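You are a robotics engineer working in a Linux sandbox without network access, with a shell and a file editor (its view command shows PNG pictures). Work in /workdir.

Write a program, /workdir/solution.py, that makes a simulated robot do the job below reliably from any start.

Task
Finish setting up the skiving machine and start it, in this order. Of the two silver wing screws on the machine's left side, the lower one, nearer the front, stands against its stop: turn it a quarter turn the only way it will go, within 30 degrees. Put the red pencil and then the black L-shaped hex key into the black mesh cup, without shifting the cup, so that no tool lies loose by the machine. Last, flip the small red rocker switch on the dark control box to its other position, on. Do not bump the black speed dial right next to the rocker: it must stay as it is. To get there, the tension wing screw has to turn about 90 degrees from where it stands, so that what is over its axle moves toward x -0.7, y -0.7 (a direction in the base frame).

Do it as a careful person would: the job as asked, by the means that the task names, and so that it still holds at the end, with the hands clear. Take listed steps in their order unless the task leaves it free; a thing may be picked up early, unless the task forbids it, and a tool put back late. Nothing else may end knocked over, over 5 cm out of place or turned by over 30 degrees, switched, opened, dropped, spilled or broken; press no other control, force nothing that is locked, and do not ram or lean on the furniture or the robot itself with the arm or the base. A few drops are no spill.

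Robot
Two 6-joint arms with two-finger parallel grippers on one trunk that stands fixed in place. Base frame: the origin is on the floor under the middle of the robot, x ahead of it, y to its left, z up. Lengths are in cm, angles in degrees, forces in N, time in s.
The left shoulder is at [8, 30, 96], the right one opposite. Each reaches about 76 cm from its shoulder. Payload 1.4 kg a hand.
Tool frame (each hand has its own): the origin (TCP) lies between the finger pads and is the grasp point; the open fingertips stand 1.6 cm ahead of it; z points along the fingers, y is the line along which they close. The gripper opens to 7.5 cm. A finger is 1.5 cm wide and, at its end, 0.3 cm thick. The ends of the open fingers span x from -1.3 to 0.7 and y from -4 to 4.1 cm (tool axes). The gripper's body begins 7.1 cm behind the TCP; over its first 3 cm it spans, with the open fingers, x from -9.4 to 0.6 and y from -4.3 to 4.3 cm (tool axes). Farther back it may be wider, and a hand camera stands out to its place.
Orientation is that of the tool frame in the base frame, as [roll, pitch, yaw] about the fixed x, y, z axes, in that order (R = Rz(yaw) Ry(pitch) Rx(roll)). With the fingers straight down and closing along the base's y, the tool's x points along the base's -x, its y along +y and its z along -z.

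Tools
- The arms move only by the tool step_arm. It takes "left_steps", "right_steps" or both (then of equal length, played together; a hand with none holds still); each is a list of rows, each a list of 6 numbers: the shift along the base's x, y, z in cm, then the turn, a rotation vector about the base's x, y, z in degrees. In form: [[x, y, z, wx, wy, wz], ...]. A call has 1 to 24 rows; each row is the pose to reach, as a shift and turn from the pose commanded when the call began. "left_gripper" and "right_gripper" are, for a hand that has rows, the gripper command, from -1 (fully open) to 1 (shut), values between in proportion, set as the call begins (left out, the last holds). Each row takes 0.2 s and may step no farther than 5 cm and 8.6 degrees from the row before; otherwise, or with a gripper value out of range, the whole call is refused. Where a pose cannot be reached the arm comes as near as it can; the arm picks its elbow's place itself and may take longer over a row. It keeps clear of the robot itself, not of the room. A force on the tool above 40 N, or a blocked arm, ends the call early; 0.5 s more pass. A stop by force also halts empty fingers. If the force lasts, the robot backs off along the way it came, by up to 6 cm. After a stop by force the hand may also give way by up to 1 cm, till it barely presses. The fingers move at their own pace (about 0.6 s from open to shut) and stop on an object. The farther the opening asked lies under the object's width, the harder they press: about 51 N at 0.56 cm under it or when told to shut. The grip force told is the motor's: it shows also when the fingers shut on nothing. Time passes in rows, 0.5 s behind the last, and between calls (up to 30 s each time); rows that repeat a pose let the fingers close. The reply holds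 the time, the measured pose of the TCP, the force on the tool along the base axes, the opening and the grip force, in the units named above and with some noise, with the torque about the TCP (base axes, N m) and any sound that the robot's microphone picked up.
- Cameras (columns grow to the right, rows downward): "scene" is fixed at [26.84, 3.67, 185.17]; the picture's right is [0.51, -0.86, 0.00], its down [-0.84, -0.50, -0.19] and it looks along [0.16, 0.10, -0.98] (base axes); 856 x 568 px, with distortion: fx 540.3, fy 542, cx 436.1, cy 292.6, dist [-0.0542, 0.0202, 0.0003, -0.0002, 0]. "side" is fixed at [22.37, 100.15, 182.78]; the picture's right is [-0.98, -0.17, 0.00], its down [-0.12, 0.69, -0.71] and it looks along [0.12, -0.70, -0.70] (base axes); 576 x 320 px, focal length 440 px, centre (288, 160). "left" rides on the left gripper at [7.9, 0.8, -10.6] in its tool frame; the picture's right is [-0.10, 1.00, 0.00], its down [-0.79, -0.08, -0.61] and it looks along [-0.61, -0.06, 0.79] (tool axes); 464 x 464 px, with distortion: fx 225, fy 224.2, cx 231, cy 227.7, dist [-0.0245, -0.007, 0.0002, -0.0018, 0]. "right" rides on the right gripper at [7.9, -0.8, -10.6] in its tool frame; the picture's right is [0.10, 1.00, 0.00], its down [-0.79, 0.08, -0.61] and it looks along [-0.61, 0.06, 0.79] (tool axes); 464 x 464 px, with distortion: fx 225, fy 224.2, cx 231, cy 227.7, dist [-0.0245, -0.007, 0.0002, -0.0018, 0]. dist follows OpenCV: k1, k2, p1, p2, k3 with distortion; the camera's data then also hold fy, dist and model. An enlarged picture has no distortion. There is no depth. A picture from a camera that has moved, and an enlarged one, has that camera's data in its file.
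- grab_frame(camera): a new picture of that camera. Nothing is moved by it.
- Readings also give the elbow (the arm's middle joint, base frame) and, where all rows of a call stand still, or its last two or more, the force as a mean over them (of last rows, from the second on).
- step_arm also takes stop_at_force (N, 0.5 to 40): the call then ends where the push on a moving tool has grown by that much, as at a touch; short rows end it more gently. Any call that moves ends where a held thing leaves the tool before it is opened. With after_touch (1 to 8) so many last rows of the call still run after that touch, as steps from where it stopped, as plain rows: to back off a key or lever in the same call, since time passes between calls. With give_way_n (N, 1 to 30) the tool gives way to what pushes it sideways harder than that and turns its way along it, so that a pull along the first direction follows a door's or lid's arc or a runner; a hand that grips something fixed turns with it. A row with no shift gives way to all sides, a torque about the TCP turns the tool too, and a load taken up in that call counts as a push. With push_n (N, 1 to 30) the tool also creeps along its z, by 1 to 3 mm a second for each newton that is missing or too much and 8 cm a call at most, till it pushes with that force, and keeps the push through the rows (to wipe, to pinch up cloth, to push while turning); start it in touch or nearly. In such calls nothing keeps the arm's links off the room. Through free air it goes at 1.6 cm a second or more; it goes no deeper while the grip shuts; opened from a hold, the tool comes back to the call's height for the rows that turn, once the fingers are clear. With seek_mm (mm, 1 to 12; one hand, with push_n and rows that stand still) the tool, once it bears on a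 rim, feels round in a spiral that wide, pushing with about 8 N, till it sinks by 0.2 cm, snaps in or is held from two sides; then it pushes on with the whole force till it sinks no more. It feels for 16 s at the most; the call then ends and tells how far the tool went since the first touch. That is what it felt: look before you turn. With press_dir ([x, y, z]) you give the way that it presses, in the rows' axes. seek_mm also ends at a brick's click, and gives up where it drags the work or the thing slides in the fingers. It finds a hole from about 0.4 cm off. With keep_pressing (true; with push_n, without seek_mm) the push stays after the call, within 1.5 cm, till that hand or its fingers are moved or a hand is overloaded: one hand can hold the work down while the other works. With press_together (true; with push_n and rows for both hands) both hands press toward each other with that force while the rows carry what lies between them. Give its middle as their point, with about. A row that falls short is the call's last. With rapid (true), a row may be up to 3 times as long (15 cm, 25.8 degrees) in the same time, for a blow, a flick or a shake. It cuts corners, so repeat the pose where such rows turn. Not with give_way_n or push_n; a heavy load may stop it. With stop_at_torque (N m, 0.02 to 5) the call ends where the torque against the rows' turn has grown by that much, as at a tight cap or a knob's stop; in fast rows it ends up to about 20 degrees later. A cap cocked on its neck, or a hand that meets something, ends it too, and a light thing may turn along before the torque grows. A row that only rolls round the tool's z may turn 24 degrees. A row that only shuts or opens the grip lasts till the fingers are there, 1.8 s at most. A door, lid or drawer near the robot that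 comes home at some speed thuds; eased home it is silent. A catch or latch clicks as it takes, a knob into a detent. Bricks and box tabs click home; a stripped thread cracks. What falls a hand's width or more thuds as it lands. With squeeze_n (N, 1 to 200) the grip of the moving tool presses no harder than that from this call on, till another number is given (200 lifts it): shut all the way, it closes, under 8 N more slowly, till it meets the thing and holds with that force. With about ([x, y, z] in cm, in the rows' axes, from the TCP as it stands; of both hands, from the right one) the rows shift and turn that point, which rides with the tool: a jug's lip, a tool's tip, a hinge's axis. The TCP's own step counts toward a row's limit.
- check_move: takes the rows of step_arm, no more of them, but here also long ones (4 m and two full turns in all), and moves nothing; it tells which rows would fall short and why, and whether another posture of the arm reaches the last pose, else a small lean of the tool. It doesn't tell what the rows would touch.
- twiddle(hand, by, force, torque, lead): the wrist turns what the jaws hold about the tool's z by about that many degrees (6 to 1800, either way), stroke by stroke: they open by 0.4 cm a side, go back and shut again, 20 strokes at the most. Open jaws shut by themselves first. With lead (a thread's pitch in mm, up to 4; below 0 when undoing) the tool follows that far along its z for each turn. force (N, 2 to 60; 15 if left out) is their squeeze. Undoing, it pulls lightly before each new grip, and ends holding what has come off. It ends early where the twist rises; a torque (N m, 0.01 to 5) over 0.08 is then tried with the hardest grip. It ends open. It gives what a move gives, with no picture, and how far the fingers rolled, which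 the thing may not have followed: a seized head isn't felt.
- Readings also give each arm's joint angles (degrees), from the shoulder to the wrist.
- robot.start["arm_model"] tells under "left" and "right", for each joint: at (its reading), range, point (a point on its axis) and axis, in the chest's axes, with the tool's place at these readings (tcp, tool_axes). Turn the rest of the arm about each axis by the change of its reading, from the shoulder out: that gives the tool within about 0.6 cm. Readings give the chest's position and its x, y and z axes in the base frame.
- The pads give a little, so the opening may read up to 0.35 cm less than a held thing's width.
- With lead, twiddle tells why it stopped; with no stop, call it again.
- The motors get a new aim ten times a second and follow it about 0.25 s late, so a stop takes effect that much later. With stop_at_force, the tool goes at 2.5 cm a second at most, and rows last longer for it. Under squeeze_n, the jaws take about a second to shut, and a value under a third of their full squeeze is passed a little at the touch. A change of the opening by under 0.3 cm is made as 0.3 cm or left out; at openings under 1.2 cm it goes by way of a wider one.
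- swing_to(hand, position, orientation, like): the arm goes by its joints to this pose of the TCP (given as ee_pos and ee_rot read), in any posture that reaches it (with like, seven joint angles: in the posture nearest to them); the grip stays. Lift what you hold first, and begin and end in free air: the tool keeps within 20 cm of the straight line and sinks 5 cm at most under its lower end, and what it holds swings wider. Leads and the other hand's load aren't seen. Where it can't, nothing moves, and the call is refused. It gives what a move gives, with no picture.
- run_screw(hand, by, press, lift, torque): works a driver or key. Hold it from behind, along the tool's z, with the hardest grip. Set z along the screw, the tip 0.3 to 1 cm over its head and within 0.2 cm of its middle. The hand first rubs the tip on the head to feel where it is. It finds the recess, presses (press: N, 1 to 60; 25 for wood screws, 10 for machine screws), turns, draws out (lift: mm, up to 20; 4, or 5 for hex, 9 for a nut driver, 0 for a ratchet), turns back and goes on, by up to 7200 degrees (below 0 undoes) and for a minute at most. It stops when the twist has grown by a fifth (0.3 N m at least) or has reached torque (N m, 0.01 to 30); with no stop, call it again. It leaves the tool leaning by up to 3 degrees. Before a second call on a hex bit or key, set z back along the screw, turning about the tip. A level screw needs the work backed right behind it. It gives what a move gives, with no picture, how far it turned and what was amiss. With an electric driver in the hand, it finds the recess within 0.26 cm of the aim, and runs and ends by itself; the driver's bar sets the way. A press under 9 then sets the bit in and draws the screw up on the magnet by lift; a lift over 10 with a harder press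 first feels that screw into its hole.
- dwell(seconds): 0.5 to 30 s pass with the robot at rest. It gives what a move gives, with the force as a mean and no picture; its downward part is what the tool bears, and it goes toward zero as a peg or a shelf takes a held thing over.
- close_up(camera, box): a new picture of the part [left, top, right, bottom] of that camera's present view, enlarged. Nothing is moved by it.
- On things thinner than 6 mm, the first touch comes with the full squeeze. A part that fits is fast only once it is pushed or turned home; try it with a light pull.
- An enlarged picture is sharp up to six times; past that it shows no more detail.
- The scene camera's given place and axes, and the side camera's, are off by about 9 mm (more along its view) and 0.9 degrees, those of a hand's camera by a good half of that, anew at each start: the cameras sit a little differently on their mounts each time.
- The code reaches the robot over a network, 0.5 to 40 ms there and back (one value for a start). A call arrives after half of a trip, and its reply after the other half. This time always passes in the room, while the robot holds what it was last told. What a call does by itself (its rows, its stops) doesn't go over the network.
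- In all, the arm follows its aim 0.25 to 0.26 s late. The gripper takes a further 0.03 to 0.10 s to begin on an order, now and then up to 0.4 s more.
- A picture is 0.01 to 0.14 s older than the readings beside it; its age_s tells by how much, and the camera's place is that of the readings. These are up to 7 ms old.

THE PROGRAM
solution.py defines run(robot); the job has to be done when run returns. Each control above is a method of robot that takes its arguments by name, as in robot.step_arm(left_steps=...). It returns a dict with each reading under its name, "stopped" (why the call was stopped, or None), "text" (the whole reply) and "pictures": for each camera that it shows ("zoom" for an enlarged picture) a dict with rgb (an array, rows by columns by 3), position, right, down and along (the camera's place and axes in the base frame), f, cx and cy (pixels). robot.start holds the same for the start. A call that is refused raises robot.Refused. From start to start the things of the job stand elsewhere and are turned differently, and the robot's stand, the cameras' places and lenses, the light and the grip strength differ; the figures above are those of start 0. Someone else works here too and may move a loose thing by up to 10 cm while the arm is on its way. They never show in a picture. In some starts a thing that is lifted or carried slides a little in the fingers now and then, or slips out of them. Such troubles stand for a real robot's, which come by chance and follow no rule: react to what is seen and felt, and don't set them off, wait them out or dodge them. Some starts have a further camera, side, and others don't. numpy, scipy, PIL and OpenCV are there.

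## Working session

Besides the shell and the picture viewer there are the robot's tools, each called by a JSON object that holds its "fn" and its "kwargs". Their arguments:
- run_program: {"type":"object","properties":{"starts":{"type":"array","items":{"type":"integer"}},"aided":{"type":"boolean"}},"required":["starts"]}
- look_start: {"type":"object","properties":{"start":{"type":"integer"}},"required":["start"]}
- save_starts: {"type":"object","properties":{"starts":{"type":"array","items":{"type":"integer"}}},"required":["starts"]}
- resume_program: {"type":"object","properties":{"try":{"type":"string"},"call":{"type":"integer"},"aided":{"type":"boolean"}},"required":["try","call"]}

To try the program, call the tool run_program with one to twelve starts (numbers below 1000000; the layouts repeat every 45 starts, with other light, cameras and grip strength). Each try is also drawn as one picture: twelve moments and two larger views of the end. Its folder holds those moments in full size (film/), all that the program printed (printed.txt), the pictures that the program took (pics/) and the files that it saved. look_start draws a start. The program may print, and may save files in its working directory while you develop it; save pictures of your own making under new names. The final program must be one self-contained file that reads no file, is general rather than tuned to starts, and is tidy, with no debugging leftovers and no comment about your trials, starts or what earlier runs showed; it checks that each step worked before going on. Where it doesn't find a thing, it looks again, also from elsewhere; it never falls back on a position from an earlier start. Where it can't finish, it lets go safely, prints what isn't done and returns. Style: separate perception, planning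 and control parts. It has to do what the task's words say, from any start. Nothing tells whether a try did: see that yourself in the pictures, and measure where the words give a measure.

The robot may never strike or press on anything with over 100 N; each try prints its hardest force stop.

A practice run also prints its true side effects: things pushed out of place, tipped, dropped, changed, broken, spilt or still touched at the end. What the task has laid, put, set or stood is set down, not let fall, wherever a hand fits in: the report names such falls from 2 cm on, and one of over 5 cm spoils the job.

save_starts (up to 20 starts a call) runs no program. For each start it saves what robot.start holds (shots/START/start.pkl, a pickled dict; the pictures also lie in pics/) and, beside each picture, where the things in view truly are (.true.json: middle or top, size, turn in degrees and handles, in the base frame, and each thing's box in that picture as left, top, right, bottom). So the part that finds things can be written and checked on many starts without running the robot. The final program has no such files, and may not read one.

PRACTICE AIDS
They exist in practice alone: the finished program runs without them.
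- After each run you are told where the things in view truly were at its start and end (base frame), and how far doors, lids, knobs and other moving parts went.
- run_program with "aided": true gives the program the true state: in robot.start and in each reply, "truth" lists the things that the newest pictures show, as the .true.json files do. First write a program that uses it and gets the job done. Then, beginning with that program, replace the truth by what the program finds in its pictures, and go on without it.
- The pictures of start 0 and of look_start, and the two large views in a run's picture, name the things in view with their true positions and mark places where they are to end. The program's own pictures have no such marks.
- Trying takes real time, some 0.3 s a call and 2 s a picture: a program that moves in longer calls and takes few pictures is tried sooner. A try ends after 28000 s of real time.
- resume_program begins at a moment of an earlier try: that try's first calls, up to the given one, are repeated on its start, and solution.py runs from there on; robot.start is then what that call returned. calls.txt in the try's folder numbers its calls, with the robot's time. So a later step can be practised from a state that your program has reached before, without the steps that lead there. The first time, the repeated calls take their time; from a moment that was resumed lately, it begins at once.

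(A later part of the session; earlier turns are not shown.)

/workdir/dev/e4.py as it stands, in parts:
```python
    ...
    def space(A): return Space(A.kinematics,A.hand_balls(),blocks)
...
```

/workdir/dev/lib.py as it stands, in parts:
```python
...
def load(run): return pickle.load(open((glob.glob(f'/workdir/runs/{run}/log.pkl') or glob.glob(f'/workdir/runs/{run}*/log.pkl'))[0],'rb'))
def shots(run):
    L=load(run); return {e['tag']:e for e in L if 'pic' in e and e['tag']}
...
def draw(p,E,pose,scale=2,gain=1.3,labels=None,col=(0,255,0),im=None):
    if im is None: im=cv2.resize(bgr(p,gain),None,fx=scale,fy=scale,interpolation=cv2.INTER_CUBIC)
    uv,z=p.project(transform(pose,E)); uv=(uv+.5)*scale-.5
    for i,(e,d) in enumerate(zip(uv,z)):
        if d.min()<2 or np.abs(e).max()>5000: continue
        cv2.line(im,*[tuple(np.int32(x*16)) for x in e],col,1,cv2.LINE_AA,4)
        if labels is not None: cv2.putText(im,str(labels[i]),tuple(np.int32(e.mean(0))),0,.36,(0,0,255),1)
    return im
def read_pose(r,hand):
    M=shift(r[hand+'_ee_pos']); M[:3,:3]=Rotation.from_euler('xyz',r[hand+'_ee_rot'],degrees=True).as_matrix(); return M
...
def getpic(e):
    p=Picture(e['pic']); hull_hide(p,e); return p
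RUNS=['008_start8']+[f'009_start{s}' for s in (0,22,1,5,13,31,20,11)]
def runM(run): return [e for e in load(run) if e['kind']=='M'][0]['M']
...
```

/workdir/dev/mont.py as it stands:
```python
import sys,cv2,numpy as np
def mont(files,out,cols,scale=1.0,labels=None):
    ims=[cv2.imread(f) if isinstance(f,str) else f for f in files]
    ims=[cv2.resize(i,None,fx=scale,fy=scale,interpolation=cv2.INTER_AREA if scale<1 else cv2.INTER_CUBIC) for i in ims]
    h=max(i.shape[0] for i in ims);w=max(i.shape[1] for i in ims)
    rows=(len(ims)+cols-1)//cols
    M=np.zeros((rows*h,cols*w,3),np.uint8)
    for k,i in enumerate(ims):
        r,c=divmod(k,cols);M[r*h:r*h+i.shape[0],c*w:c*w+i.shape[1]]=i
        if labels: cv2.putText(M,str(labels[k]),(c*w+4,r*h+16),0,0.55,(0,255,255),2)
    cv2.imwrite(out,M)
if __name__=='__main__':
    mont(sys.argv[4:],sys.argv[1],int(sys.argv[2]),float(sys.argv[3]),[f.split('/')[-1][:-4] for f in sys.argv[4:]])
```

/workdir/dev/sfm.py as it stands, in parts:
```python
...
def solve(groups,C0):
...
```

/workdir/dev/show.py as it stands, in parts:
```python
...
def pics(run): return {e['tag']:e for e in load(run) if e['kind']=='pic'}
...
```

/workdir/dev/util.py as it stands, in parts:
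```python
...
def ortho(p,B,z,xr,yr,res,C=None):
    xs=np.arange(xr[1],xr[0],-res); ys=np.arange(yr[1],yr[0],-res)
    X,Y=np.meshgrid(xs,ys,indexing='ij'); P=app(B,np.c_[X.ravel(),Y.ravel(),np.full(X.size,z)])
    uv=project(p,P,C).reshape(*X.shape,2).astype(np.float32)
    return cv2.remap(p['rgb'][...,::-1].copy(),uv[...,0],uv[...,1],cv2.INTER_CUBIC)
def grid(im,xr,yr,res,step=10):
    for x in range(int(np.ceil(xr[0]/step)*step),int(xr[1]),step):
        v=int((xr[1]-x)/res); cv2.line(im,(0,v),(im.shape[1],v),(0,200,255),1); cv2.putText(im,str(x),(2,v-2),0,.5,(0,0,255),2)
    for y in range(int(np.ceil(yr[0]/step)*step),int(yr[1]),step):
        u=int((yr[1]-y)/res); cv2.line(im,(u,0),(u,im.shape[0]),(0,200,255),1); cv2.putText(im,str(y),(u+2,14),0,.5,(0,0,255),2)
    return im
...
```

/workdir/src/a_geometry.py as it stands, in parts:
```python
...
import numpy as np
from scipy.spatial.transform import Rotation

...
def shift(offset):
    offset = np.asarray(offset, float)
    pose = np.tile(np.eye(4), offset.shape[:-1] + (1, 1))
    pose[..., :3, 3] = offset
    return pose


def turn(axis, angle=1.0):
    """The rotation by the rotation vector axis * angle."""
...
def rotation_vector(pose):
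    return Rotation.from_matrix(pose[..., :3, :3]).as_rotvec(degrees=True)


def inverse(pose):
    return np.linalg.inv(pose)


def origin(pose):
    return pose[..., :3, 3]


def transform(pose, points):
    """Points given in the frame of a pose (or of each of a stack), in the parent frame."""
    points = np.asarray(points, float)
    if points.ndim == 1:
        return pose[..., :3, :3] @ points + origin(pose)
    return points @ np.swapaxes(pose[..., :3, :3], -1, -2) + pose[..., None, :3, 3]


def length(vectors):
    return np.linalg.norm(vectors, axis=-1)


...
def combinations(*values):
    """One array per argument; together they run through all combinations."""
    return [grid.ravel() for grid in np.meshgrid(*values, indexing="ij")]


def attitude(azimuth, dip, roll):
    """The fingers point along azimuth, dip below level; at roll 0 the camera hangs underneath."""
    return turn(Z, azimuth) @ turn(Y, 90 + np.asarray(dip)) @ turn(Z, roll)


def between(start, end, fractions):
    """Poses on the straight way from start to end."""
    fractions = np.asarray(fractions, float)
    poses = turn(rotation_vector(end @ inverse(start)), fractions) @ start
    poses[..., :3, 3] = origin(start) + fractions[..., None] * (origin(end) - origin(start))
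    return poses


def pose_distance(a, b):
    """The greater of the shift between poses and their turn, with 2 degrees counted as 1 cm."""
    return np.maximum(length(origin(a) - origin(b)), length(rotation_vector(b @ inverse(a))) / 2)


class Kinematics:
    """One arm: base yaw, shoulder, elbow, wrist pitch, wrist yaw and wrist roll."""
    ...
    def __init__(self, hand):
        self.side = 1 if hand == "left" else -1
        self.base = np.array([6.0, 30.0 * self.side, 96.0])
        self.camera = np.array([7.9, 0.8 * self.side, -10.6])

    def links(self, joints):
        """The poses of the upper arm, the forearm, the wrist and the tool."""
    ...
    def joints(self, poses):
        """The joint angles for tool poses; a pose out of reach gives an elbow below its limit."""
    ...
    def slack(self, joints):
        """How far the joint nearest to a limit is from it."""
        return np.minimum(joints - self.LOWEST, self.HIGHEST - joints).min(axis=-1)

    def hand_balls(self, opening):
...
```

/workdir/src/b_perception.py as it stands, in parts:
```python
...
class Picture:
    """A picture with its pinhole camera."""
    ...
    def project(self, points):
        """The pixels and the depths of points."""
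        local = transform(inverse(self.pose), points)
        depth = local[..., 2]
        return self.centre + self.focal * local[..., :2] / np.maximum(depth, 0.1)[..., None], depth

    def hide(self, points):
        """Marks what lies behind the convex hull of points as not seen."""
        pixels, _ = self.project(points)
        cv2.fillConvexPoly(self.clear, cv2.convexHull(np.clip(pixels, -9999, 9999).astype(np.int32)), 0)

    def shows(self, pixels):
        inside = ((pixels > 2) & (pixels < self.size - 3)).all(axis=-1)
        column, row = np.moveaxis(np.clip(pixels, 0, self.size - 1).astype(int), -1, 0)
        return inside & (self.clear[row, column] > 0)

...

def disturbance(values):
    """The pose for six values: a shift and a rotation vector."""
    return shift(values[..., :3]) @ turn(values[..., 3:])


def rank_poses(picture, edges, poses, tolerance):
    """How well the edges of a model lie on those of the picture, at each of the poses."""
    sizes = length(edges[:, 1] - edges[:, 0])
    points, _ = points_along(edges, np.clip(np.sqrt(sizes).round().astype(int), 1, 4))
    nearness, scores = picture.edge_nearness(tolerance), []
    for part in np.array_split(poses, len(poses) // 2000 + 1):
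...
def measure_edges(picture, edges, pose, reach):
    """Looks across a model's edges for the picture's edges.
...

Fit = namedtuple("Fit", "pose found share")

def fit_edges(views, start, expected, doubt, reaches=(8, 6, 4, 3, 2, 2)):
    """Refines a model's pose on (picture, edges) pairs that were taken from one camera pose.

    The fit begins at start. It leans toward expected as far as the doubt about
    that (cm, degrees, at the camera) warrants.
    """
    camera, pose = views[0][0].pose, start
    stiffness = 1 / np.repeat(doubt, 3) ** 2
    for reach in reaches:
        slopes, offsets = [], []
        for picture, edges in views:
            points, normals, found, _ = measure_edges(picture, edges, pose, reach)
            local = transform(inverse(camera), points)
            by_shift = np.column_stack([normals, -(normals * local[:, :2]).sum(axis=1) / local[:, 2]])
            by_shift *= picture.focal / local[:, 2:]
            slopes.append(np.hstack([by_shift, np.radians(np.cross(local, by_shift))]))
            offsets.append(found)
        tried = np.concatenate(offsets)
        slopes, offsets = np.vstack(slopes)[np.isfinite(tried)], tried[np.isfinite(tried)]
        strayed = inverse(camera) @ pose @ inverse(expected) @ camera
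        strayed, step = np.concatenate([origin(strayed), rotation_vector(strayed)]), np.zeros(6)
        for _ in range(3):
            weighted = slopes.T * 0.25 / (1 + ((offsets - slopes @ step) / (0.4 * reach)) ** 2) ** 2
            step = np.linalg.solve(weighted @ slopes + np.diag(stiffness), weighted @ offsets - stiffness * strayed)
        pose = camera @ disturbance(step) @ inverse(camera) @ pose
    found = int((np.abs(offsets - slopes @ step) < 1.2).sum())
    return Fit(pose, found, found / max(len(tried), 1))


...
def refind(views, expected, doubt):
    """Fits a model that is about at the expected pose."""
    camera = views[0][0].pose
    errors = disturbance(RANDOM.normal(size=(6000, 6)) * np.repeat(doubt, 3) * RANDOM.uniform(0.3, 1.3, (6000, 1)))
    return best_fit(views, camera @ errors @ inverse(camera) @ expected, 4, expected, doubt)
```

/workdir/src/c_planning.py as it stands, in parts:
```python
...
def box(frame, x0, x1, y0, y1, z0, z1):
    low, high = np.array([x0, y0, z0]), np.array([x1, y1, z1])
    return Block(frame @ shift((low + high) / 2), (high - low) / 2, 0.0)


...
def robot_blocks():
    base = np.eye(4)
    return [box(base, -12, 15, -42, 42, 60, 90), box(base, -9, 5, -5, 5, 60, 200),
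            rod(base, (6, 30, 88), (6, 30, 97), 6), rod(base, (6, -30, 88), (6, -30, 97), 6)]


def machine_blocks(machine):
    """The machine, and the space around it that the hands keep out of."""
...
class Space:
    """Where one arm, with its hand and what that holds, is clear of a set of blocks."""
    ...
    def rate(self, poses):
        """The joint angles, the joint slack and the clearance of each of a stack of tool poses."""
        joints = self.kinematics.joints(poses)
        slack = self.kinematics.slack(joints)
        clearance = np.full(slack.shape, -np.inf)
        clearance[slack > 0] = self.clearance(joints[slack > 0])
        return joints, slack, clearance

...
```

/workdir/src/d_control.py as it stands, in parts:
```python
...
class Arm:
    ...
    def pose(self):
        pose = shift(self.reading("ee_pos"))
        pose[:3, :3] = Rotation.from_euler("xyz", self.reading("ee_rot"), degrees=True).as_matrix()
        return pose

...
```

```bash
cd /workdir/dev; cat > t3.py <<'EOF'
from lib import *
L=pickle.load(open('lines0.pkl','rb'))
E=np.array([(l['B'],l['A']) if l['pol']>0 else (l['A'],l['B']) for l in L if abs(l['pol'])>.7])-(0,0,83.3)
out={}
for run in RUNS:
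    S=shots(run);M=runM(run);o=[]
    groups=[('svz0','sv0'),('svz1','sv1'),('v0','vf0'),('v1','vf1'),('v2','vf2','vz2'),('v3','vf3','vz3'),('p0','pf0','pz0'),('p1','pf1','pz1'),('p2','pf2','pz2')]
    for g in groups:
        if g[0] not in S: continue
        P=[getpic(S[t]) for t in g]
        if not P[0].shows(P[0].project(transform(M,(-5,-10,3)) if g[0][0]=='s' else origin(M))[0]): continue
        f=refind([(p,E) for p in P[:2]],M,(1,2.5)); p=P[0]; D=inverse(p.pose)@f.pose@inverse(M)@p.pose
        o.append(f'{g[0]} {f.share:.2f} {length(origin(D)):.1f}cm {length(rotation_vector(D)):.1f}d')
        for t in g: out[run,t]=(inverse(f.pose)@p.pose,f.share)
    print(run[4:],' | '.join(o))
pickle.dump(out,open('poses1.pkl','wb'))
EOF
python3 t3.py
```

```text
start8 svz0 0.52 0.9cm 0.1d | v0 0.51 0.5cm 0.3d | v1 0.62 0.3cm 0.8d | v2 0.68 0.8cm 0.6d | v3 0.49 0.7cm 0.6d | p0 0.49 0.3cm 0.9d | p1 0.37 0.3cm 0.6d
start0 svz1 0.57 0.5cm 1.7d | v0 0.58 0.7cm 2.0d | v1 0.67 0.7cm 1.5d | v2 0.67 0.9cm 1.4d | v3 0.52 1.2cm 1.4d | p0 0.57 1.2cm 1.3d | p1 0.53 1.3cm 1.4d | p2 0.42 0.9cm 2.1d
start22 v0 0.35 0.4cm 3.9d | v1 0.62 1.7cm 6.7d | v2 0.65 1.7cm 6.6d | v3 0.53 1.8cm 6.6d | p0 0.51 0.5cm 6.9d | p1 0.33 0.1cm 6.0d | p2 0.29 0.9cm 5.7d
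start1 svz0 0.52 1.3cm 2.5d | v0 0.49 1.2cm 2.6d | v1 0.66 1.1cm 2.2d | v2 0.67 1.4cm 1.9d | v3 0.49 0.9cm 2.2d | p0 0.55 0.9cm 1.8d | p1 0.50 0.9cm 1.9d | p2 0.40 1.1cm 1.7d
start5 svz1 0.57 0.7cm 1.9d | v0 0.56 0.4cm 2.0d | v1 0.65 0.6cm 1.4d | v2 0.67 0.7cm 1.2d | v3 0.48 0.9cm 0.9d | p0 0.54 0.8cm 1.8d | p1 0.50 0.7cm 1.8d | p2 0.39 0.7cm 1.8d
start13 svz0 0.53 1.7cm 4.9d | v0 0.39 2.2cm 4.1d | v1 0.59 2.7cm 6.4d | v2 0.68 1.8cm 5.8d | v3 0.39 1.8cm 6.4d | p0 0.27 2.4cm 5.0d | p1 0.26 3.0cm 4.2d | p2 0.23 2.7cm 3.8d
start31 svz1 0.48 0.5cm 3.4d | v0 0.40 0.7cm 3.9d | v1 0.60 1.0cm 2.8d | v2 0.65 0.9cm 2.4d | v3 0.52 1.0cm 1.5d | p0 0.51 0.6cm 3.5d | p1 0.49 0.4cm 3.6d | p2 0.37 0.3cm 3.6d
start20 svz0 0.51 0.7cm 2.1d | v0 0.55 0.8cm 2.1d | v1 0.66 0.7cm 1.7d | v2 0.68 0.7cm 1.9d | v3 0.50 1.1cm 1.9d | p0 0.55 0.5cm 1.4d | p1 0.50 0.4cm 1.7d | p2 0.39 0.1cm 1.4d
start11 v0 0.39 0.6cm 1.1d | v1 0.58 0.7cm 1.6d | v2 0.62 0.8cm 1.5d | v3 0.48 0.9cm 1.1d | p0 0.53 0.5cm 1.7d | p1 0.48 0.4cm 1.7d | p2 0.37 0.3cm 1.6d
```

```bash
cd /workdir/dev; cat > t3.py <<'EOF'
from lib import *
from scipy.optimize import least_squares
L=pickle.load(open('lines0.pkl','rb'))
E=np.array([(l['B'],l['A']) if l['pol']>0 else (l['A'],l['B']) for l in L if abs(l['pol'])>.7])-(0,0,83.3)
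out={};K=Kinematics('left')
for run in RUNS:
    S=shots(run);M=runM(run);o=[];obs=[]
    groups=[('v2','vf2','vz2'),('v1','vf1'),('v3','vf3','vz3'),('v0','vf0'),('svz0','sv0'),('svz1','sv1'),('p0','pf0','pz0'),('p1','pf1','pz1'),('p2','pf2','pz2')]
    x=np.zeros(12)
    def pred(x,tool,mount): return K.tool(K.joints(tool)+x[:6])@mount@disturbance(x[6:])
    def res(x):
        r=[]
        for tool,mount,cam,w in obs:
            D=inverse(pred(x,tool,mount))@cam; r+=[*origin(D)/.2*w,*rotation_vector(D)/.3*w]
        return np.r_[r,x[:6]/3,x[6:9]/.4,x[9:]/.5]
    for g in groups:
        if g[0] not in S: continue
        P=[getpic(S[t]) for t in g];p=P[0]
        if not p.shows(p.project(transform(M,(-5,-10,3)) if g[0][0]=='s' else origin(M))[0]): continue
        tool=read_pose(S[g[0]]['read'],'left');mount=inverse(tool)@p.pose
        exp=p.pose@inverse(pred(x,tool,mount))@M
        f=refind([(p,E) for p in P[:2]],exp,(1,2.5) if len(obs)<2 else (.6,1.2))
        o.append(f'{g[0]} {f.share:.2f}')
        obs.append((tool,mount,M@inverse(f.pose)@p.pose,.3 if g[0][0]=='s' else 1)); x=least_squares(res,x).x
        for t in g: out[run,t]=(inverse(f.pose)@p.pose,f.share)
    r=res(x)[:-12].reshape(-1,6)/np.array([o[3] for o in obs])[:,None]
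    print(run[4:],' '.join(o)); print('   ',x,'cm',length(r[:,:3])*.2,'deg',length(r[:,3:])*.3)
pickle.dump(out,open('poses1.pkl','wb'))
EOF
python3 t3.py
```

```text
start8 v2 0.68 v1 0.62 v3 0.49 v0 0.52 svz0 0.53 p0 0.49 p1 0.37
    [-0.3  -0.41  1.52 -0.96 -0.12  0.01 -0.19 -0.09  0.09  0.25 -0.46 -0.28] cm [0.2  0.18 0.24 0.46 0.79 0.26 0.22] deg [0.15 0.17 0.14 0.43 0.59 0.41 0.13]
start0 v2 0.67 v1 0.67 v3 0.53 v0 0.57 svz1 0.57 p0 0.56 p1 0.54 p2 0.43
    [ 0.09 -0.4   1.21 -1.54  0.53 -0.13  0.09  0.4   0.91 -0.68 -0.04 -0.04] cm [0.23 0.3  0.41 0.63 0.86 0.46 0.57 0.39] deg [0.28 0.24 0.62 0.89 0.31 0.68 0.62 0.47]
start22 v2 0.65 v1 0.62 v3 0.53 v0 0.35 p0 0.52 p1 0.50 p2 0.35
    [-0.31  1.76 -2.19  3.76 -3.88  2.01  0.24 -0.68  0.6  -0.38  0.09 -0.11] cm [0.19 0.17 0.25 0.15 0.23 0.12 0.3 ] deg [0.1  0.19 0.66 0.94 0.76 0.88 0.26]
start1 v2 0.67 v1 0.66 v3 0.49 v0 0.49 svz0 0.51 p0 0.55 p1 0.50 p2 0.40
    [-0.9   0.14  0.19  0.73 -1.83 -2.56 -0.07 -0.71  0.15 -0.15 -0.06  0.07] cm [0.19 0.26 0.24 0.5  0.63 0.22 0.23 0.29] deg [0.16 0.19 0.21 0.54 0.72 0.31 0.29 0.31]
start5 v2 0.67 v1 0.65 v3 0.48 v0 0.55 svz1 0.57 p0 0.55 p1 0.51 p2 0.39
    [ 0.51  0.22  0.21  1.12  0.8  -0.16 -0.02 -0.01  0.15 -0.05  0.29  0.25] cm [0.09 0.23 0.07 0.3  0.55 0.16 0.25 0.24] deg [0.18 0.03 0.5  0.32 0.27 0.45 0.2  0.41]
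start13 v2 0.68 v1 0.58 v3 0.50 v0 0.40 svz0 0.53 p0 0.55 p1 0.52 p2 0.40
    [-0.12 -3.84  8.08 -7.49 -1.1  -3.22 -0.02  0.78 -1.37 -0.07 -0.06  0.06] cm [0.21 0.37 0.65 0.81 1.29 0.32 0.37 0.29] deg [0.36 0.34 0.51 0.27 0.51 0.34 0.41 0.23]
start31 v2 0.65 v1 0.60 v3 0.52 v0 0.40 svz1 0.48 p0 0.52 p1 0.49 p2 0.38
    [-0.47 -0.05  0.63 -1.49 -0.28  2.66  0.24 -0.5   0.22 -0.52 -0.59 -0.66] cm [0.31 0.43 0.65 0.56 0.77 0.43 0.41 0.28] deg [0.43 0.24 0.83 1.18 1.   0.95 0.81 0.77]
start20 v2 0.68 v1 0.66 v3 0.50 v0 0.54 svz0 0.51 p0 0.53 p1 0.50 p2 0.39
    [ 0.63 -1.55  3.9  -3.88  1.8   0.91  0.11  0.62  0.07  0.3  -0.09 -0.13] cm [0.24 0.13 0.4  0.59 0.95 0.27 0.27 0.33] deg [0.15 0.08 0.28 0.25 0.5  0.37 0.17 0.23]
start11 v2 0.62 v1 0.59 v3 0.48 v0 0.39 p0 0.53 p1 0.49 p2 0.37
    [-0.38  0.15 -0.01  0.11 -0.88  0.25  0.07 -0.49  0.34 -0.41 -0.45 -0.39] cm [0.24 0.25 0.39 0.35 0.25 0.27 0.16] deg [0.33 0.25 0.87 0.72 0.6  0.63 0.61]
```

```bash
cd /workdir/dev; cat > t4.py <<'EOF'
from lib import *
S=shots('009_start5')
def fing(w):
    V=dict(a=(.65,0,1.6),b=(.65,.3,1.6),c=(.65,.65,-1.2),d=(.65,2.2,-5.3),e=(-.5,0,1.6),f=(-5.5,0,-3.5),g=(-9.5,0,-5.3),h=(.65,0,-5.3))
    E=[(np.array(V[i])+(0,w/2,0),np.array(V[j])+(0,w/2,0)) for i,j in ('ab','bc','cd','ae','ef','fg','ah')]
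    E=np.array(E);return np.vstack([E,E*(1,-1,1)])
ims=[]
for t in ('fl7.5','fl3.4'):
    e=S[t];p=Picture(e['pic']); ims.append(draw(p,fing(e['read']['left_grip_width']),read_pose(e['read'],'left'),2,2.0))
mont(ims,'/workdir/v/a.png',2)
EOF
python3 t4.py
```

```text
(no output)
```

View /workdir/v/a.png

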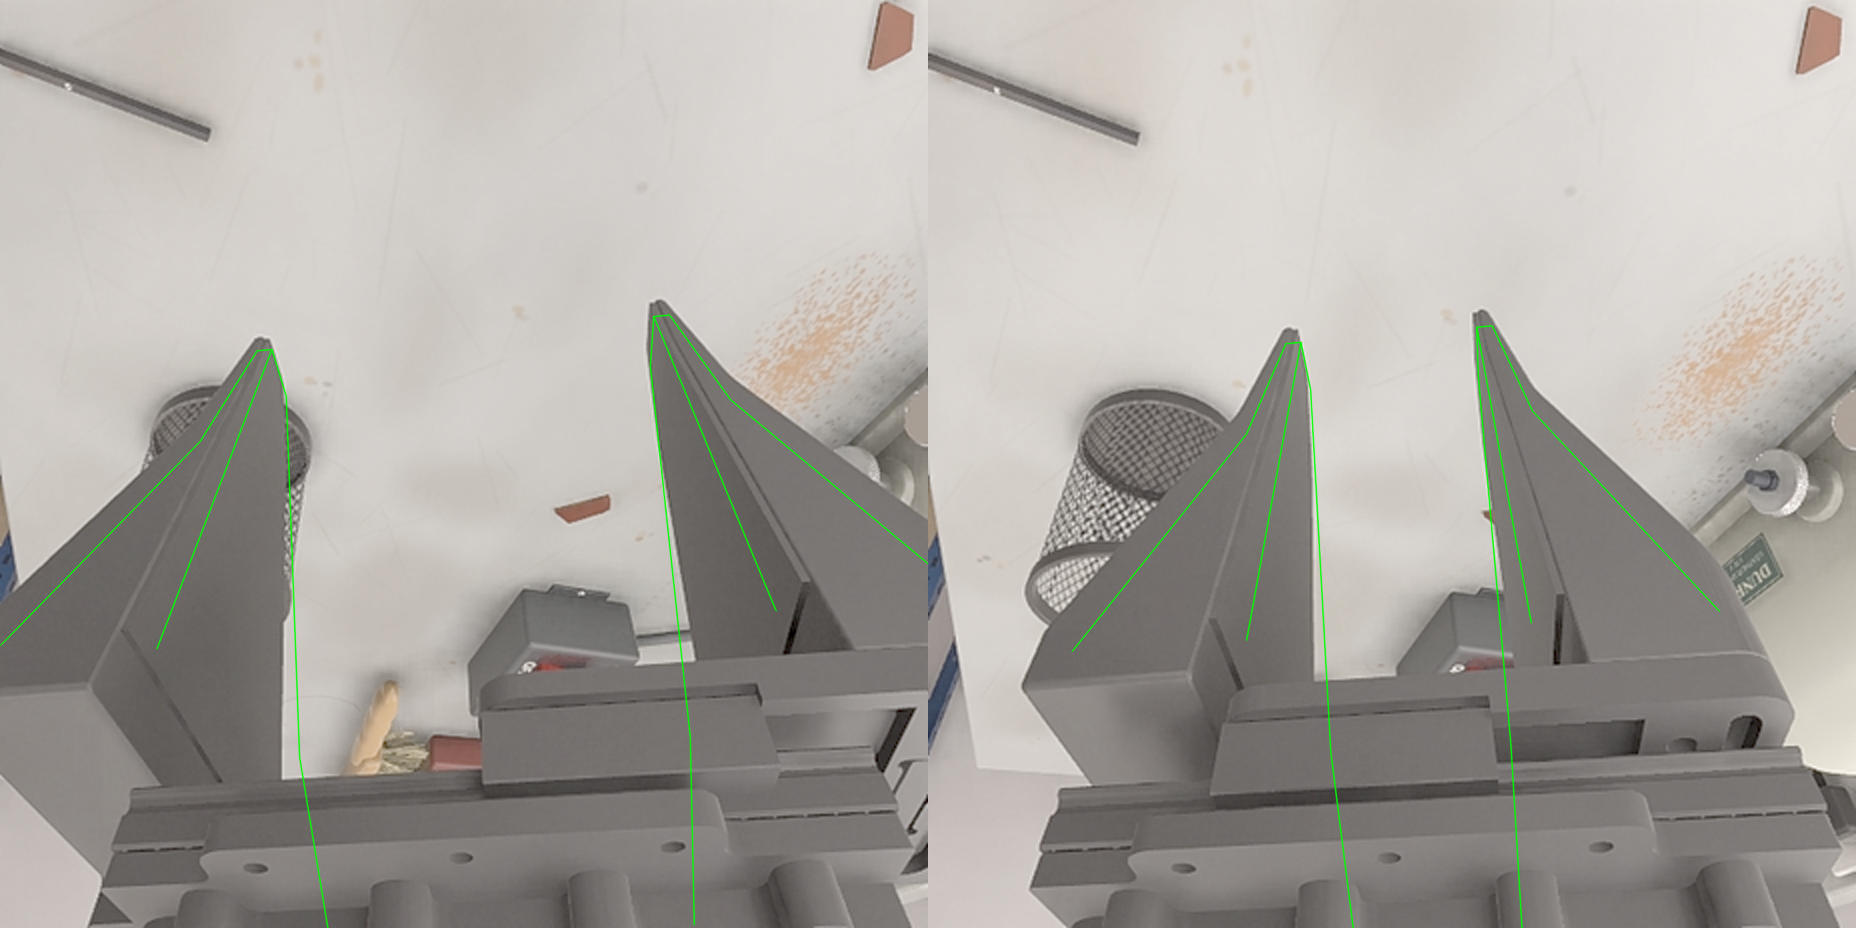

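```bash
cd /workdir/dev; cat > t5.py <<'EOF'
from lib import *
from scipy.optimize import least_squares
from scipy.sparse import lil_matrix
# outline, running with the bright side on the right for the +y finger
V0=np.array([(-5.0,.3,-3.2),(-.5,0,1.6),(.65,0,1.75),(.65,.25,1.75),(.65,.7,-1.0),(.65,2.6,-4.8)])
def edges(V,w):
    P=V+(0,w/2,0); E=np.stack([P[1:],P[:-1]],1)
    E=E[:,:1]+np.array([[.06,.94]])[...,None]*(E[:,1:]-E[:,:1])
    if w<.5: E=E.copy(); E[:2]+=1000
    return np.vstack([E,(E*(1,-1,1))[:,::-1]])
D=[]
for run in RUNS:
    S=shots(run)
    for h in ('left','right'):
        D.append([(Picture(S[t]['pic']),read_pose(S[t]['read'],h),S[t]['read'][h+'_grip_width']) for t in S if t.startswith('f'+h[0])])
for g in D:
    for p,tool,w in g: p.pose=inverse(tool)@p.pose
V=V0.copy();mounts=np.zeros((len(D),6));dw=np.zeros((len(D),3))
for i,g in enumerate(D):
    f=refind([(p,edges(V,w)) for p,_,w in g[:2]],np.eye(4),(.4,.5)); c=g[0][0].pose; Dm=inverse(c)@f.pose@c; mounts[i]=np.r_[origin(Dm),rotation_vector(Dm)]
for reach in (8,5,3,2,2):
    obs=[]
    for i,g in enumerate(D):
        for j,(p,_,w) in enumerate(g):
            P=p.pose@disturbance(mounts[i])@inverse(p.pose);E=edges(V,w+dw[i,j]);pts,n,off,idx=measure_edges(p,E,P,reach);ok=np.isfinite(off)
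            loc=transform(inverse(P),pts);fr=length(loc-E[idx,0])/length(E[idx,1]-E[idx,0])
            obs.append((i,j,idx[ok],fr[ok],n[ok],(p.project(pts)[0]+n*off[:,None])[ok]))
    def un(x): return x[:18].reshape(6,3),x[18:18+6*len(D)].reshape(-1,6),x[18+6*len(D):].reshape(-1,3)
    def res(x):
        V,m,dw=un(x);r=[]
        for i,j,idx,fr,n,uv in obs:
            p,_,w=D[i][j];E=edges(V,w+dw[i,j]);X=E[idx,0]+fr[:,None]*(E[idx,1]-E[idx,0])
            e=((p.project(transform(p.pose@disturbance(m[i])@inverse(p.pose),X))[0]-uv)*n).sum(1); r.append(e/np.sqrt(1+np.abs(e)/1.)/1.5)
        return np.r_[np.concatenate(r),(m/np.repeat((.3,.35),3)).ravel(),dw.ravel()/.04,((V-V0)/.25).ravel(),V[1:3,1]/.03,(V[[0,5],2]-V0[[0,5],2])/.01]
    s=least_squares(res,np.r_[V.ravel(),mounts.ravel(),dw.ravel()],max_nfev=5);V,mounts,dw=un(s.x)
print(V,np.sqrt(np.mean(s.fun**2)));print(mounts);print(mounts.mean(0),mounts.std(0),dw.mean(0),dw.std(0))
ims=[]
for i,j in ((0,0),(3,1),(5,0),(8,2)):
    p,_,w=D[i][j];ims.append(draw(p,edges(V,w+dw[i,j]),p.pose@disturbance(mounts[i])@inverse(p.pose),2,2.0)[200:800])
mont(ims,'/workdir/v/a.png',2); pickle.dump(mounts,open('mounts.pkl','wb'))
EOF
time python3 t5.py
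```

```text
[[-4.54  0.14 -3.2 ]
 [-0.66 -0.06  1.32]
 [ 0.48 -0.    1.62]
 [ 0.74  0.16  1.49]
 [ 0.77  0.64 -1.31]
 [ 0.81  2.08 -4.8 ]] 0.34475020638484
[[ 0.25  0.04 -0.25 -0.12  0.4   0.29]
 [-0.02 -0.27  0.41  0.14  0.31 -0.33]
 [ 0.04 -0.42 -1.37  0.32 -0.05  0.23]
 [ 0.3   0.64  0.55 -0.49  0.35 -0.2 ]
 [ 0.01 -0.09 -0.18 -0.01 -0.08 -0.3 ]
 [-0.96  0.64 -0.04 -0.27 -0.32  0.08]
 [ 0.36  0.48 -0.05 -0.1  -0.6   0.62]
 [ 0.41  0.37  0.12 -0.06  0.46 -0.16]
 [-0.01 -0.31 -0.04  0.04 -0.15 -0.35]
 [ 0.18 -0.13 -0.53  0.1  -0.12 -0.22]
 [ 0.05 -0.33  0.82 -0.04 -0.02 -0.19]
 [ 0.17 -0.4   0.13  0.17  0.13 -0.41]
 [-0.09  0.36 -0.7  -0.1   0.33  0.23]
 [-0.88 -0.04 -0.06  0.02 -0.2  -0.16]
 [-0.03 -0.11 -0.47 -0.2  -0.12  0.1 ]
 [-0.28 -0.03  0.06  0.29  0.07 -0.07]
 [ 0.21  0.16 -0.55  0.02  0.25 -0.19]
 [ 0.05  0.16 -0.26 -0.03 -0.17 -0.09]]
[-0.01  0.04 -0.13 -0.02  0.02 -0.06] [0.36 0.33 0.48 0.19 0.28 0.26] [-0.02  0.05 -0.03] [0.01 0.01 0.01]
real	0m32.544s
user	0m36.396s
sys	0m0.968s
```

View /workdir/v/a.png

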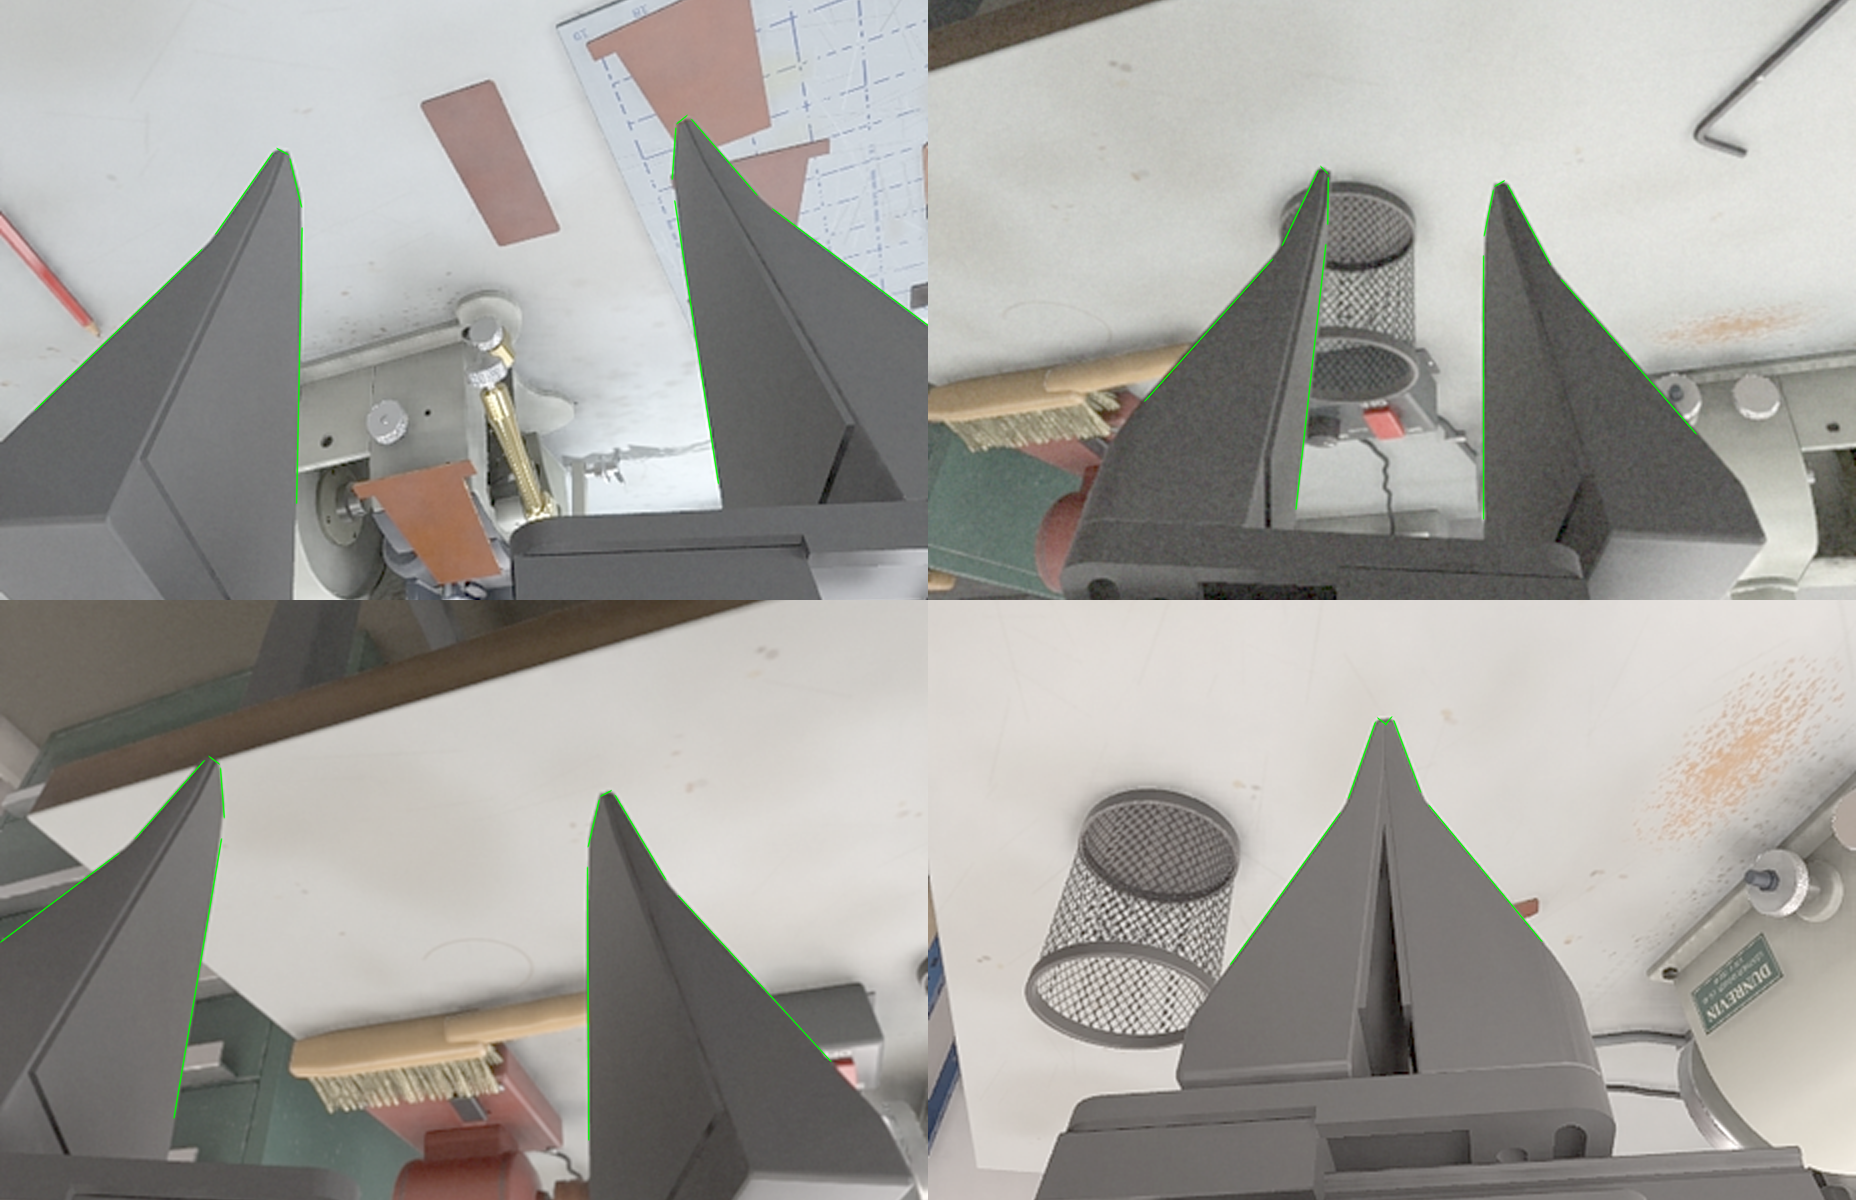

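```bash
cd /workdir/src && python3 - <<'EOF'
s=open('a_geometry.py').read()
s=s.replace('''        self.camera = np.array([7.9, 0.8 * self.side, -10.6])
''','''        self.camera = np.array([7.9, 0.8 * self.side, -10.6])
        self.offsets = np.zeros(6)  # true joint angles less those that the motors read
''')
s=s.replace('''        return np.minimum(joints - self.LOWEST, self.HIGHEST - joints).min(axis=-1)
''','''        lowest, highest = self.LOWEST + np.maximum(self.offsets, 0), self.HIGHEST + np.minimum(self.offsets, 0)
        return np.minimum(joints - lowest, highest - joints).min(axis=-1)

    def offset(self, poses, offsets):
        """Where tool poses come to lie when the joints are changed by offsets."""
        return self.tool(self.joints(poses) + offsets)
''')
s=s.replace('''def inverse(pose):''','''def disturbance(values):
    """The pose for six values: a shift and a rotation vector."""
    return shift(values[..., :3]) @ turn(values[..., 3:])


def six_values(pose):
    return np.concatenate([origin(pose), rotation_vector(pose)], axis=-1)


def inverse(pose):''')
s=s.replace("from scipy.spatial","from scipy.optimize import least_squares\nfrom scipy.spatial")
open('a_geometry.py','w').write(s)

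s=open('b_perception.py').read()
s=s.replace('''def disturbance(values):
    """The pose for six values: a shift and a rotation vector."""
    return shift(values[..., :3]) @ turn(values[..., 3:])


''','')
s=s.replace('"pose found share"','"pose found share covariance"')
s=s.replace('''        strayed = inverse(camera) @ pose @ inverse(expected) @ camera
        strayed, step = np.concatenate([origin(strayed), rotation_vector(strayed)]), np.zeros(6)
''','''        strayed, step = six_values(inverse(camera) @ pose @ inverse(expected) @ camera), np.zeros(6)
''')
s=s.replace('''            step = np.linalg.solve(weighted @ slopes + np.diag(stiffness), weighted @ offsets - stiffness * strayed)
''','''            covariance = np.linalg.inv(weighted @ slopes + np.diag(stiffness))
            step = covariance @ (weighted @ offsets - stiffness * strayed)
''')
s=s.replace("found / max(len(tried), 1))","found / max(len(tried), 1), covariance)")
s+='''

def finger_edges(opening):
    """The outline of both fingers as the hand camera sees it, in the tool frame."""
    corners = np.array([(0.76, 2.08, -4.8), (0.72, 0.64, -1.31), (0.69, 0.16, 1.49),
                        (0.43, 0.0, 1.62), (-0.71, -0.06, 1.32), (-4.59, 0.14, -3.2)]) + opening / 2 * Y
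    edges = np.stack([corners[:-1], corners[1:]], axis=1)
    return np.concatenate([edges, edges[:, ::-1] * (1, -1, 1)])


def hide_gripper(picture, tool, opening):
    finger = np.array([(1.0, -0.2, 2.0), (1.0, 0.6, 2.0), (-1, -0.2, 2.0), (-9.5, -0.3, -5), (1, -0.3, -6),
                       (1, 2.7, -5), (-9.5, 2.7, -5), (1, 2.7, -8)]) + opening / 2 * Y
    body = np.column_stack(combinations((1.2, -9), (-4.8, 4.8), (-5.3, -12)))
    for part in (finger, finger * (1, -1, 1), body):
        picture.hide(transform(tool, part))


class Calibration:
    """Works out the arms' joint offsets, the camera mounts and the machine's pose from sightings."""

    ARM_DOUBT = np.array([0.8, 2.5, 4, 4, 2.5, 2.5, 0.45, 0.45, 0.45, 0.3, 0.3, 0.3])
    MACHINE_DOUBT = np.array([10, 10, 0.5, 10])
    PLAY = np.diag(np.repeat((0.15, 0.3), 3) ** 2)

    def __init__(self, arms, machine):
        self.arms, self.first_guess, self.machine = arms, machine, machine
        self.doubt = np.concatenate([self.ARM_DOUBT] * len(arms) + [self.MACHINE_DOUBT])
        self.values = np.zeros(len(self.doubt))
        self.sightings = []

    def add(self, arm, fit, of_fingers=False):
        """Takes in a fit of the machine, or of the arm's own fingers, made at the arm's present pose."""
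        covariance = fit.covariance + self.PLAY * (0.01 if of_fingers else 1)
        weights = np.linalg.inv(np.linalg.cholesky(covariance))
        joints = None if of_fingers else arm.joints - arm.kinematics.offsets
        self.sightings.append((self.arms.index(arm), joints, inverse(arm.camera) @ fit.pose, weights))
        self.values = least_squares(self.misfit, self.values, loss="soft_l1", f_scale=2).x
        offsets, mounts, self.machine = self.unpack(self.values)
        for each, offset, mount in zip(self.arms, offsets, mounts):
            each.kinematics.offsets, each.mount = offset, mount

    def unpack(self, values):
        of_arms, of_machine = values[:-4].reshape(-1, 12), values[-4:]
        mounts = [arm.lens.pose @ disturbance(error) for arm, error in zip(self.arms, of_arms[:, 6:])]
        return of_arms[:, :6], mounts, self.first_guess @ shift(of_machine[:3]) @ turn(Z, of_machine[3])

    def misfit(self, values):
        offsets, mounts, machine = self.unpack(values)
        misfits = [values / self.doubt]
        for index, joints, seen, weights in self.sightings:
            expected = inverse(mounts[index])
            if joints is not None:
                expected = expected @ inverse(self.arms[index].kinematics.tool(joints + offsets[index])) @ machine
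            misfits.append(weights @ six_values(seen @ inverse(expected)))
        return np.concatenate(misfits)
'''
open('b_perception.py','w').write(s)
EOF
cat > d_control.py <<'EOF'


# =============================================================================
# Control
# =============================================================================

class Arm:
    """Moves one arm and works its gripper and camera. All poses are true ones, as far as calibrated."""

    MAX_ROWS, FULL_OPENING = 24, 7.5

    def __init__(self, robot, hand, readings):
        self.robot, self.hand, self.readings = robot, hand, readings
        self.kinematics = Kinematics(hand)
        self.command = self.motor_pose
        self.lens = Picture(robot.grab_frame(camera=hand)["pictures"][hand])
        self.lens.pose = self.mount = inverse(self.motor_pose) @ self.lens.pose
        self.load = np.empty((0, 4))

    def reading(self, name):
        return np.array(self.readings[f"{self.hand}_{name}"], float)

    @property
    def motor_pose(self):
        pose = shift(self.reading("ee_pos"))
        pose[:3, :3] = Rotation.from_euler("xyz", self.reading("ee_rot"), degrees=True).as_matrix()
        return pose

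    @property
    def joints(self):
        return self.kinematics.joints(self.motor_pose) + self.kinematics.offsets

    @property
    def pose(self):
        return self.kinematics.tool(self.joints)

    @property
    def aim(self):
        """The commanded pose, which the tool trails."""
        return self.kinematics.offset(self.command, self.kinematics.offsets)

    @property
    def camera(self):
        return self.pose @ self.mount

    @property
    def opening(self):
        return float(self.reading("grip_width"))

    def hand_balls(self, opening=None):
        return np.vstack([self.kinematics.hand_balls(self.opening if opening is None else opening), self.load])

    def play(self, joints, step, opening=None, rest=1, **options):
        """Commands a densely sampled way in rows step apart. Returns False if that was stopped early."""
        if opening is not None:
            options[f"{self.hand}_gripper"] = float(np.clip(1 - 2 * opening / self.FULL_OPENING, -1, 1))
        way = np.concatenate([[self.command], self.kinematics.tool(joints - self.kinematics.offsets)])
        travelled = np.concatenate([[0], np.cumsum(pose_distance(way[:-1], way[1:]))])
        marks = np.linspace(0, travelled[-1], int(travelled[-1] / step) + 2)[1:]
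        marks = [*np.searchsorted(travelled, marks - 1e-9), *[len(way) - 1] * rest]
        for first in range(0, len(marks), self.MAX_ROWS):
            poses = way[marks[first:first + self.MAX_ROWS]]
            rows = np.hstack([origin(poses) - origin(self.command), rotation_vector(poses @ inverse(self.command))])
            self.readings.update(self.robot.step_arm(**{f"{self.hand}_steps": rows.tolist()}, **options))
            if self.readings["stopped"]:
                self.command = way[np.argmin(pose_distance(way, self.motor_pose))]
                return False
            self.command = poses[-1]
        return True

    def follow(self, poses, step=1.5, **options):
        """Moves the aim through poses, on straight lines."""
        fractions = np.linspace(0, 1, 60)
        way = np.concatenate([between(a, b, fractions) for a, b in zip([self.aim, *poses], poses)])
        return self.play(self.kinematics.joints(way), step, **options)

    def swing(self, goal, step=3.8, **options):
        """Moves the aim on a straight line in joint space."""
        return self.play(np.linspace(self.kinematics.joints(self.aim), goal, 600), step, **options)

    def grip(self, opening, **options):
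        self.follow([self.aim], opening=opening, rest=5, **options)
        return self.opening

    def settle(self, goal, tolerance=0.15, tries=5):
        """Leads the soft joints until the tool really stands at goal."""
        wanted = self.kinematics.joints(goal)
        for _ in range(tries):
            if length(origin(self.pose) - origin(goal)) < tolerance:
                break
            if not self.swing(self.kinematics.joints(self.aim) + wanted - self.joints, step=1.0):
                return False
        return True

    def look(self, target=None, radius=None, hide_fingers=True):
        """A picture from the hand camera: all of its view, or what lies within radius of target."""
        size = self.lens.size
        corners = [0, 0, size, size]
        if target is not None:
            centre, depth = self.lens.project(transform(self.lens.pose @ inverse(self.camera), target))
            half = np.clip(radius * self.lens.focal / max(depth, 1), size / 14, size / 2)
            centre = np.clip(centre, half, size - half)
            corners = [int(round(value)) for value in (*(centre - half), *(centre + half))]
        picture = Picture(self.robot.close_up(camera=self.hand, box=corners)["pictures"]["zoom"])
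        picture.pose = self.camera
        if hide_fingers:
            hide_gripper(picture, self.pose, self.opening)
        return picture
EOF
cd ../dev; cat > t6.py <<'EOF'
from lib import *
K=Kinematics('left')
ST={'8':(0,75.9,10),'1':(0,75.9,15),'0':(45,57.2,50.1),'5':(45,57.2,57.2),'22':(45,43.1,71.3),'11':(45,43.1,64.3)}
pe=np.arange(-10,75,2.)
for n,(yaw,x,y) in ST.items():
    M=shift((x,y,83.3))@turn(Z,yaw)
    sp=Space(K,K.hand_balls(3.4),robot_blocks()+machine_blocks(M)+[box(np.eye(4),-100,200,-200,200,70,78.3)])
    print(n,'az',np.arange(-20,-66,-5))
    for g in (-20,-10,0,10,20):
        o=[]
        for az in np.arange(-20,-66,-5):
            P=M@shift((0,.5,0))@turn(Y,pe)@attitude(az,0,-90+g)@shift((0,0,-.8))
            q,sl,cl=sp.rate(P);ok=(sl>1)&(cl>.6)
            o.append(f'{pe[ok].min():3.0f}..{pe[ok].max():2.0f}' if ok.any() else '   -   ')
        print(f'  g{g:4d}',' '.join(o))
EOF
python3 t6.py
```

```text
8 az [-20 -25 -30 -35 -40 -45 -50 -55 -60 -65]
  g -20  30..44  34..42  38..38    -       -       -       -       -       -       -   
  g -10  32..42  28..40  28..36    -       -       -       -       -       -       -   
  g   0  38..38  34..36  16..34    -       -       -       -       -       -       -   
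  g  10    -       -     28..32    -       -       -       -       -       -       -   
  g  20    -     28..34  24..30    -       -       -       -       -       -       -   
1 az [-20 -25 -30 -35 -40 -45 -50 -55 -60 -65]
  g -20  30..46  34..44  38..40    -       -       -       -       -       -       -   
  g -10  32..42  28..40  28..38    -       -       -       -       -       -       -   
  g   0  38..40  34..38  16..34    -       -       -       -       -       -       -   
  g  10    -       -     28..32    -       -       -       -       -       -       -   
  g  20    -     28..34  24..32    -       -       -       -       -       -       -   
0 az [-20 -25 -30 -35 -40 -45 -50 -55 -60 -65]
  g -20    -       -       -       -       -       -       -       -       -       -   
  g -10  32..74  28..74  28..74  34..74  44..44    -       -       -       -       -   
  g   0  38..74  34..74  16..74  34..74  54..72    -       -       -       -       -   
  g  10  44..74  38..74  28..74  72..74    -       -       -       -       -       -   
  g  20  48..74  28..74  24..74    -       -       -       -       -       -       -   
5 az [-20 -25 -30 -35 -40 -45 -50 -55 -60 -65]
  g -20  30..54  34..74  38..74    -       -       -       -       -       -       -   
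  g -10  32..74  28..74  28..74  34..74  44..44    -       -       -       -       -   
  g   0  38..74  34..74  16..74  34..74  54..72    -       -       -       -       -   
  g  10  44..74  38..74  28..74  72..74    -       -       -       -       -       -   
  g  20  48..74  28..74  24..74    -       -       -       -       -       -       -   
22 az [-20 -25 -30 -35 -40 -45 -50 -55 -60 -65]
  g -20  30..74  34..74  38..74    -       -       -       -       -       -       -   
  g -10  32..74  28..74  28..74  34..70  44..44    -       -       -       -       -   
  g   0  38..74  34..74  16..72  34..68  54..64    -       -       -       -       -   
  g  10  44..74  38..72  28..70    -       -       -       -       -       -       -   
  g  20  48..72  28..70  24..68    -       -       -       -       -       -       -   
11 az [-20 -25 -30 -35 -40 -45 -50 -55 -60 -65]
  g -20  30..74  34..74  38..74    -       -       -       -       -       -       -   
  g -10  32..74  28..74  28..74  34..74  44..44    -       -       -       -       -   
  g   0  38..74  34..74  16..74  34..74  54..72    -       -       -       -       -   
  g  10  44..74  38..74  28..74  72..74    -       -       -       -       -       -   
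  g  20  48..74  28..74  24..74    -       -       -       -       -       -       -   
```

```bash
cd /workdir/dev; python3 - <<'EOF'
import sys; sys.path.insert(0,'.')
import util as u, numpy as np, cv2, pickle
S=pickle.load(open('sfm2.pkl','rb'));C=S['C'];P=u.pics('006_start0')
X=S['X']; X=np.array(list(X.values())) if isinstance(X,dict) else X
m=(X[:,1]>3)&(X[:,1]<40)&(X[:,0]>-5)&(X[:,0]<20)&(X[:,2]>78.6)
for lo in range(3,40,3):
    k=m&(X[:,1]>lo)&(X[:,1]<lo+3)
    o=[]
    for x0 in range(-3,18,3):
        kk=k&(X[:,0]>x0)&(X[:,0]<x0+3); o.append(f'{np.percentile(X[kk,2],90)-83.3:5.1f}' if kk.sum()>2 else '  -  ')
    print(lo,' '.join(o))
ims=[u.grid(u.ortho(P[t]['pic'],np.eye(4),80.6,(-20,22),(-10,40),.06,C[t]),(-20,22),(-10,40),.06,5) for t in ('w12f','w5f')]
u.mont(ims,'../v/a.png',2)
EOF
```

```text
3   -     -     -     -     -     -     -  
6   -     -     -     -     -     -     -  
9   -     -     -     -     -     -     -  
12   -    -4.0   -     -     -    -1.6   -  
15   -     -     -     -     -     -     -  
18   -     -     -     -     -     -     -  
21   -     -     -     -     -     -     -  
24   -     -     -     -     -     -     -  
27   -     -     -     -     -     -     -  
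30   -     -     -     -     -     -     -  
33   -     -     -     -     -     -     -  
36   -     -     -     -     -     -     -  
39   -     -     -     -     -     -     -  
```

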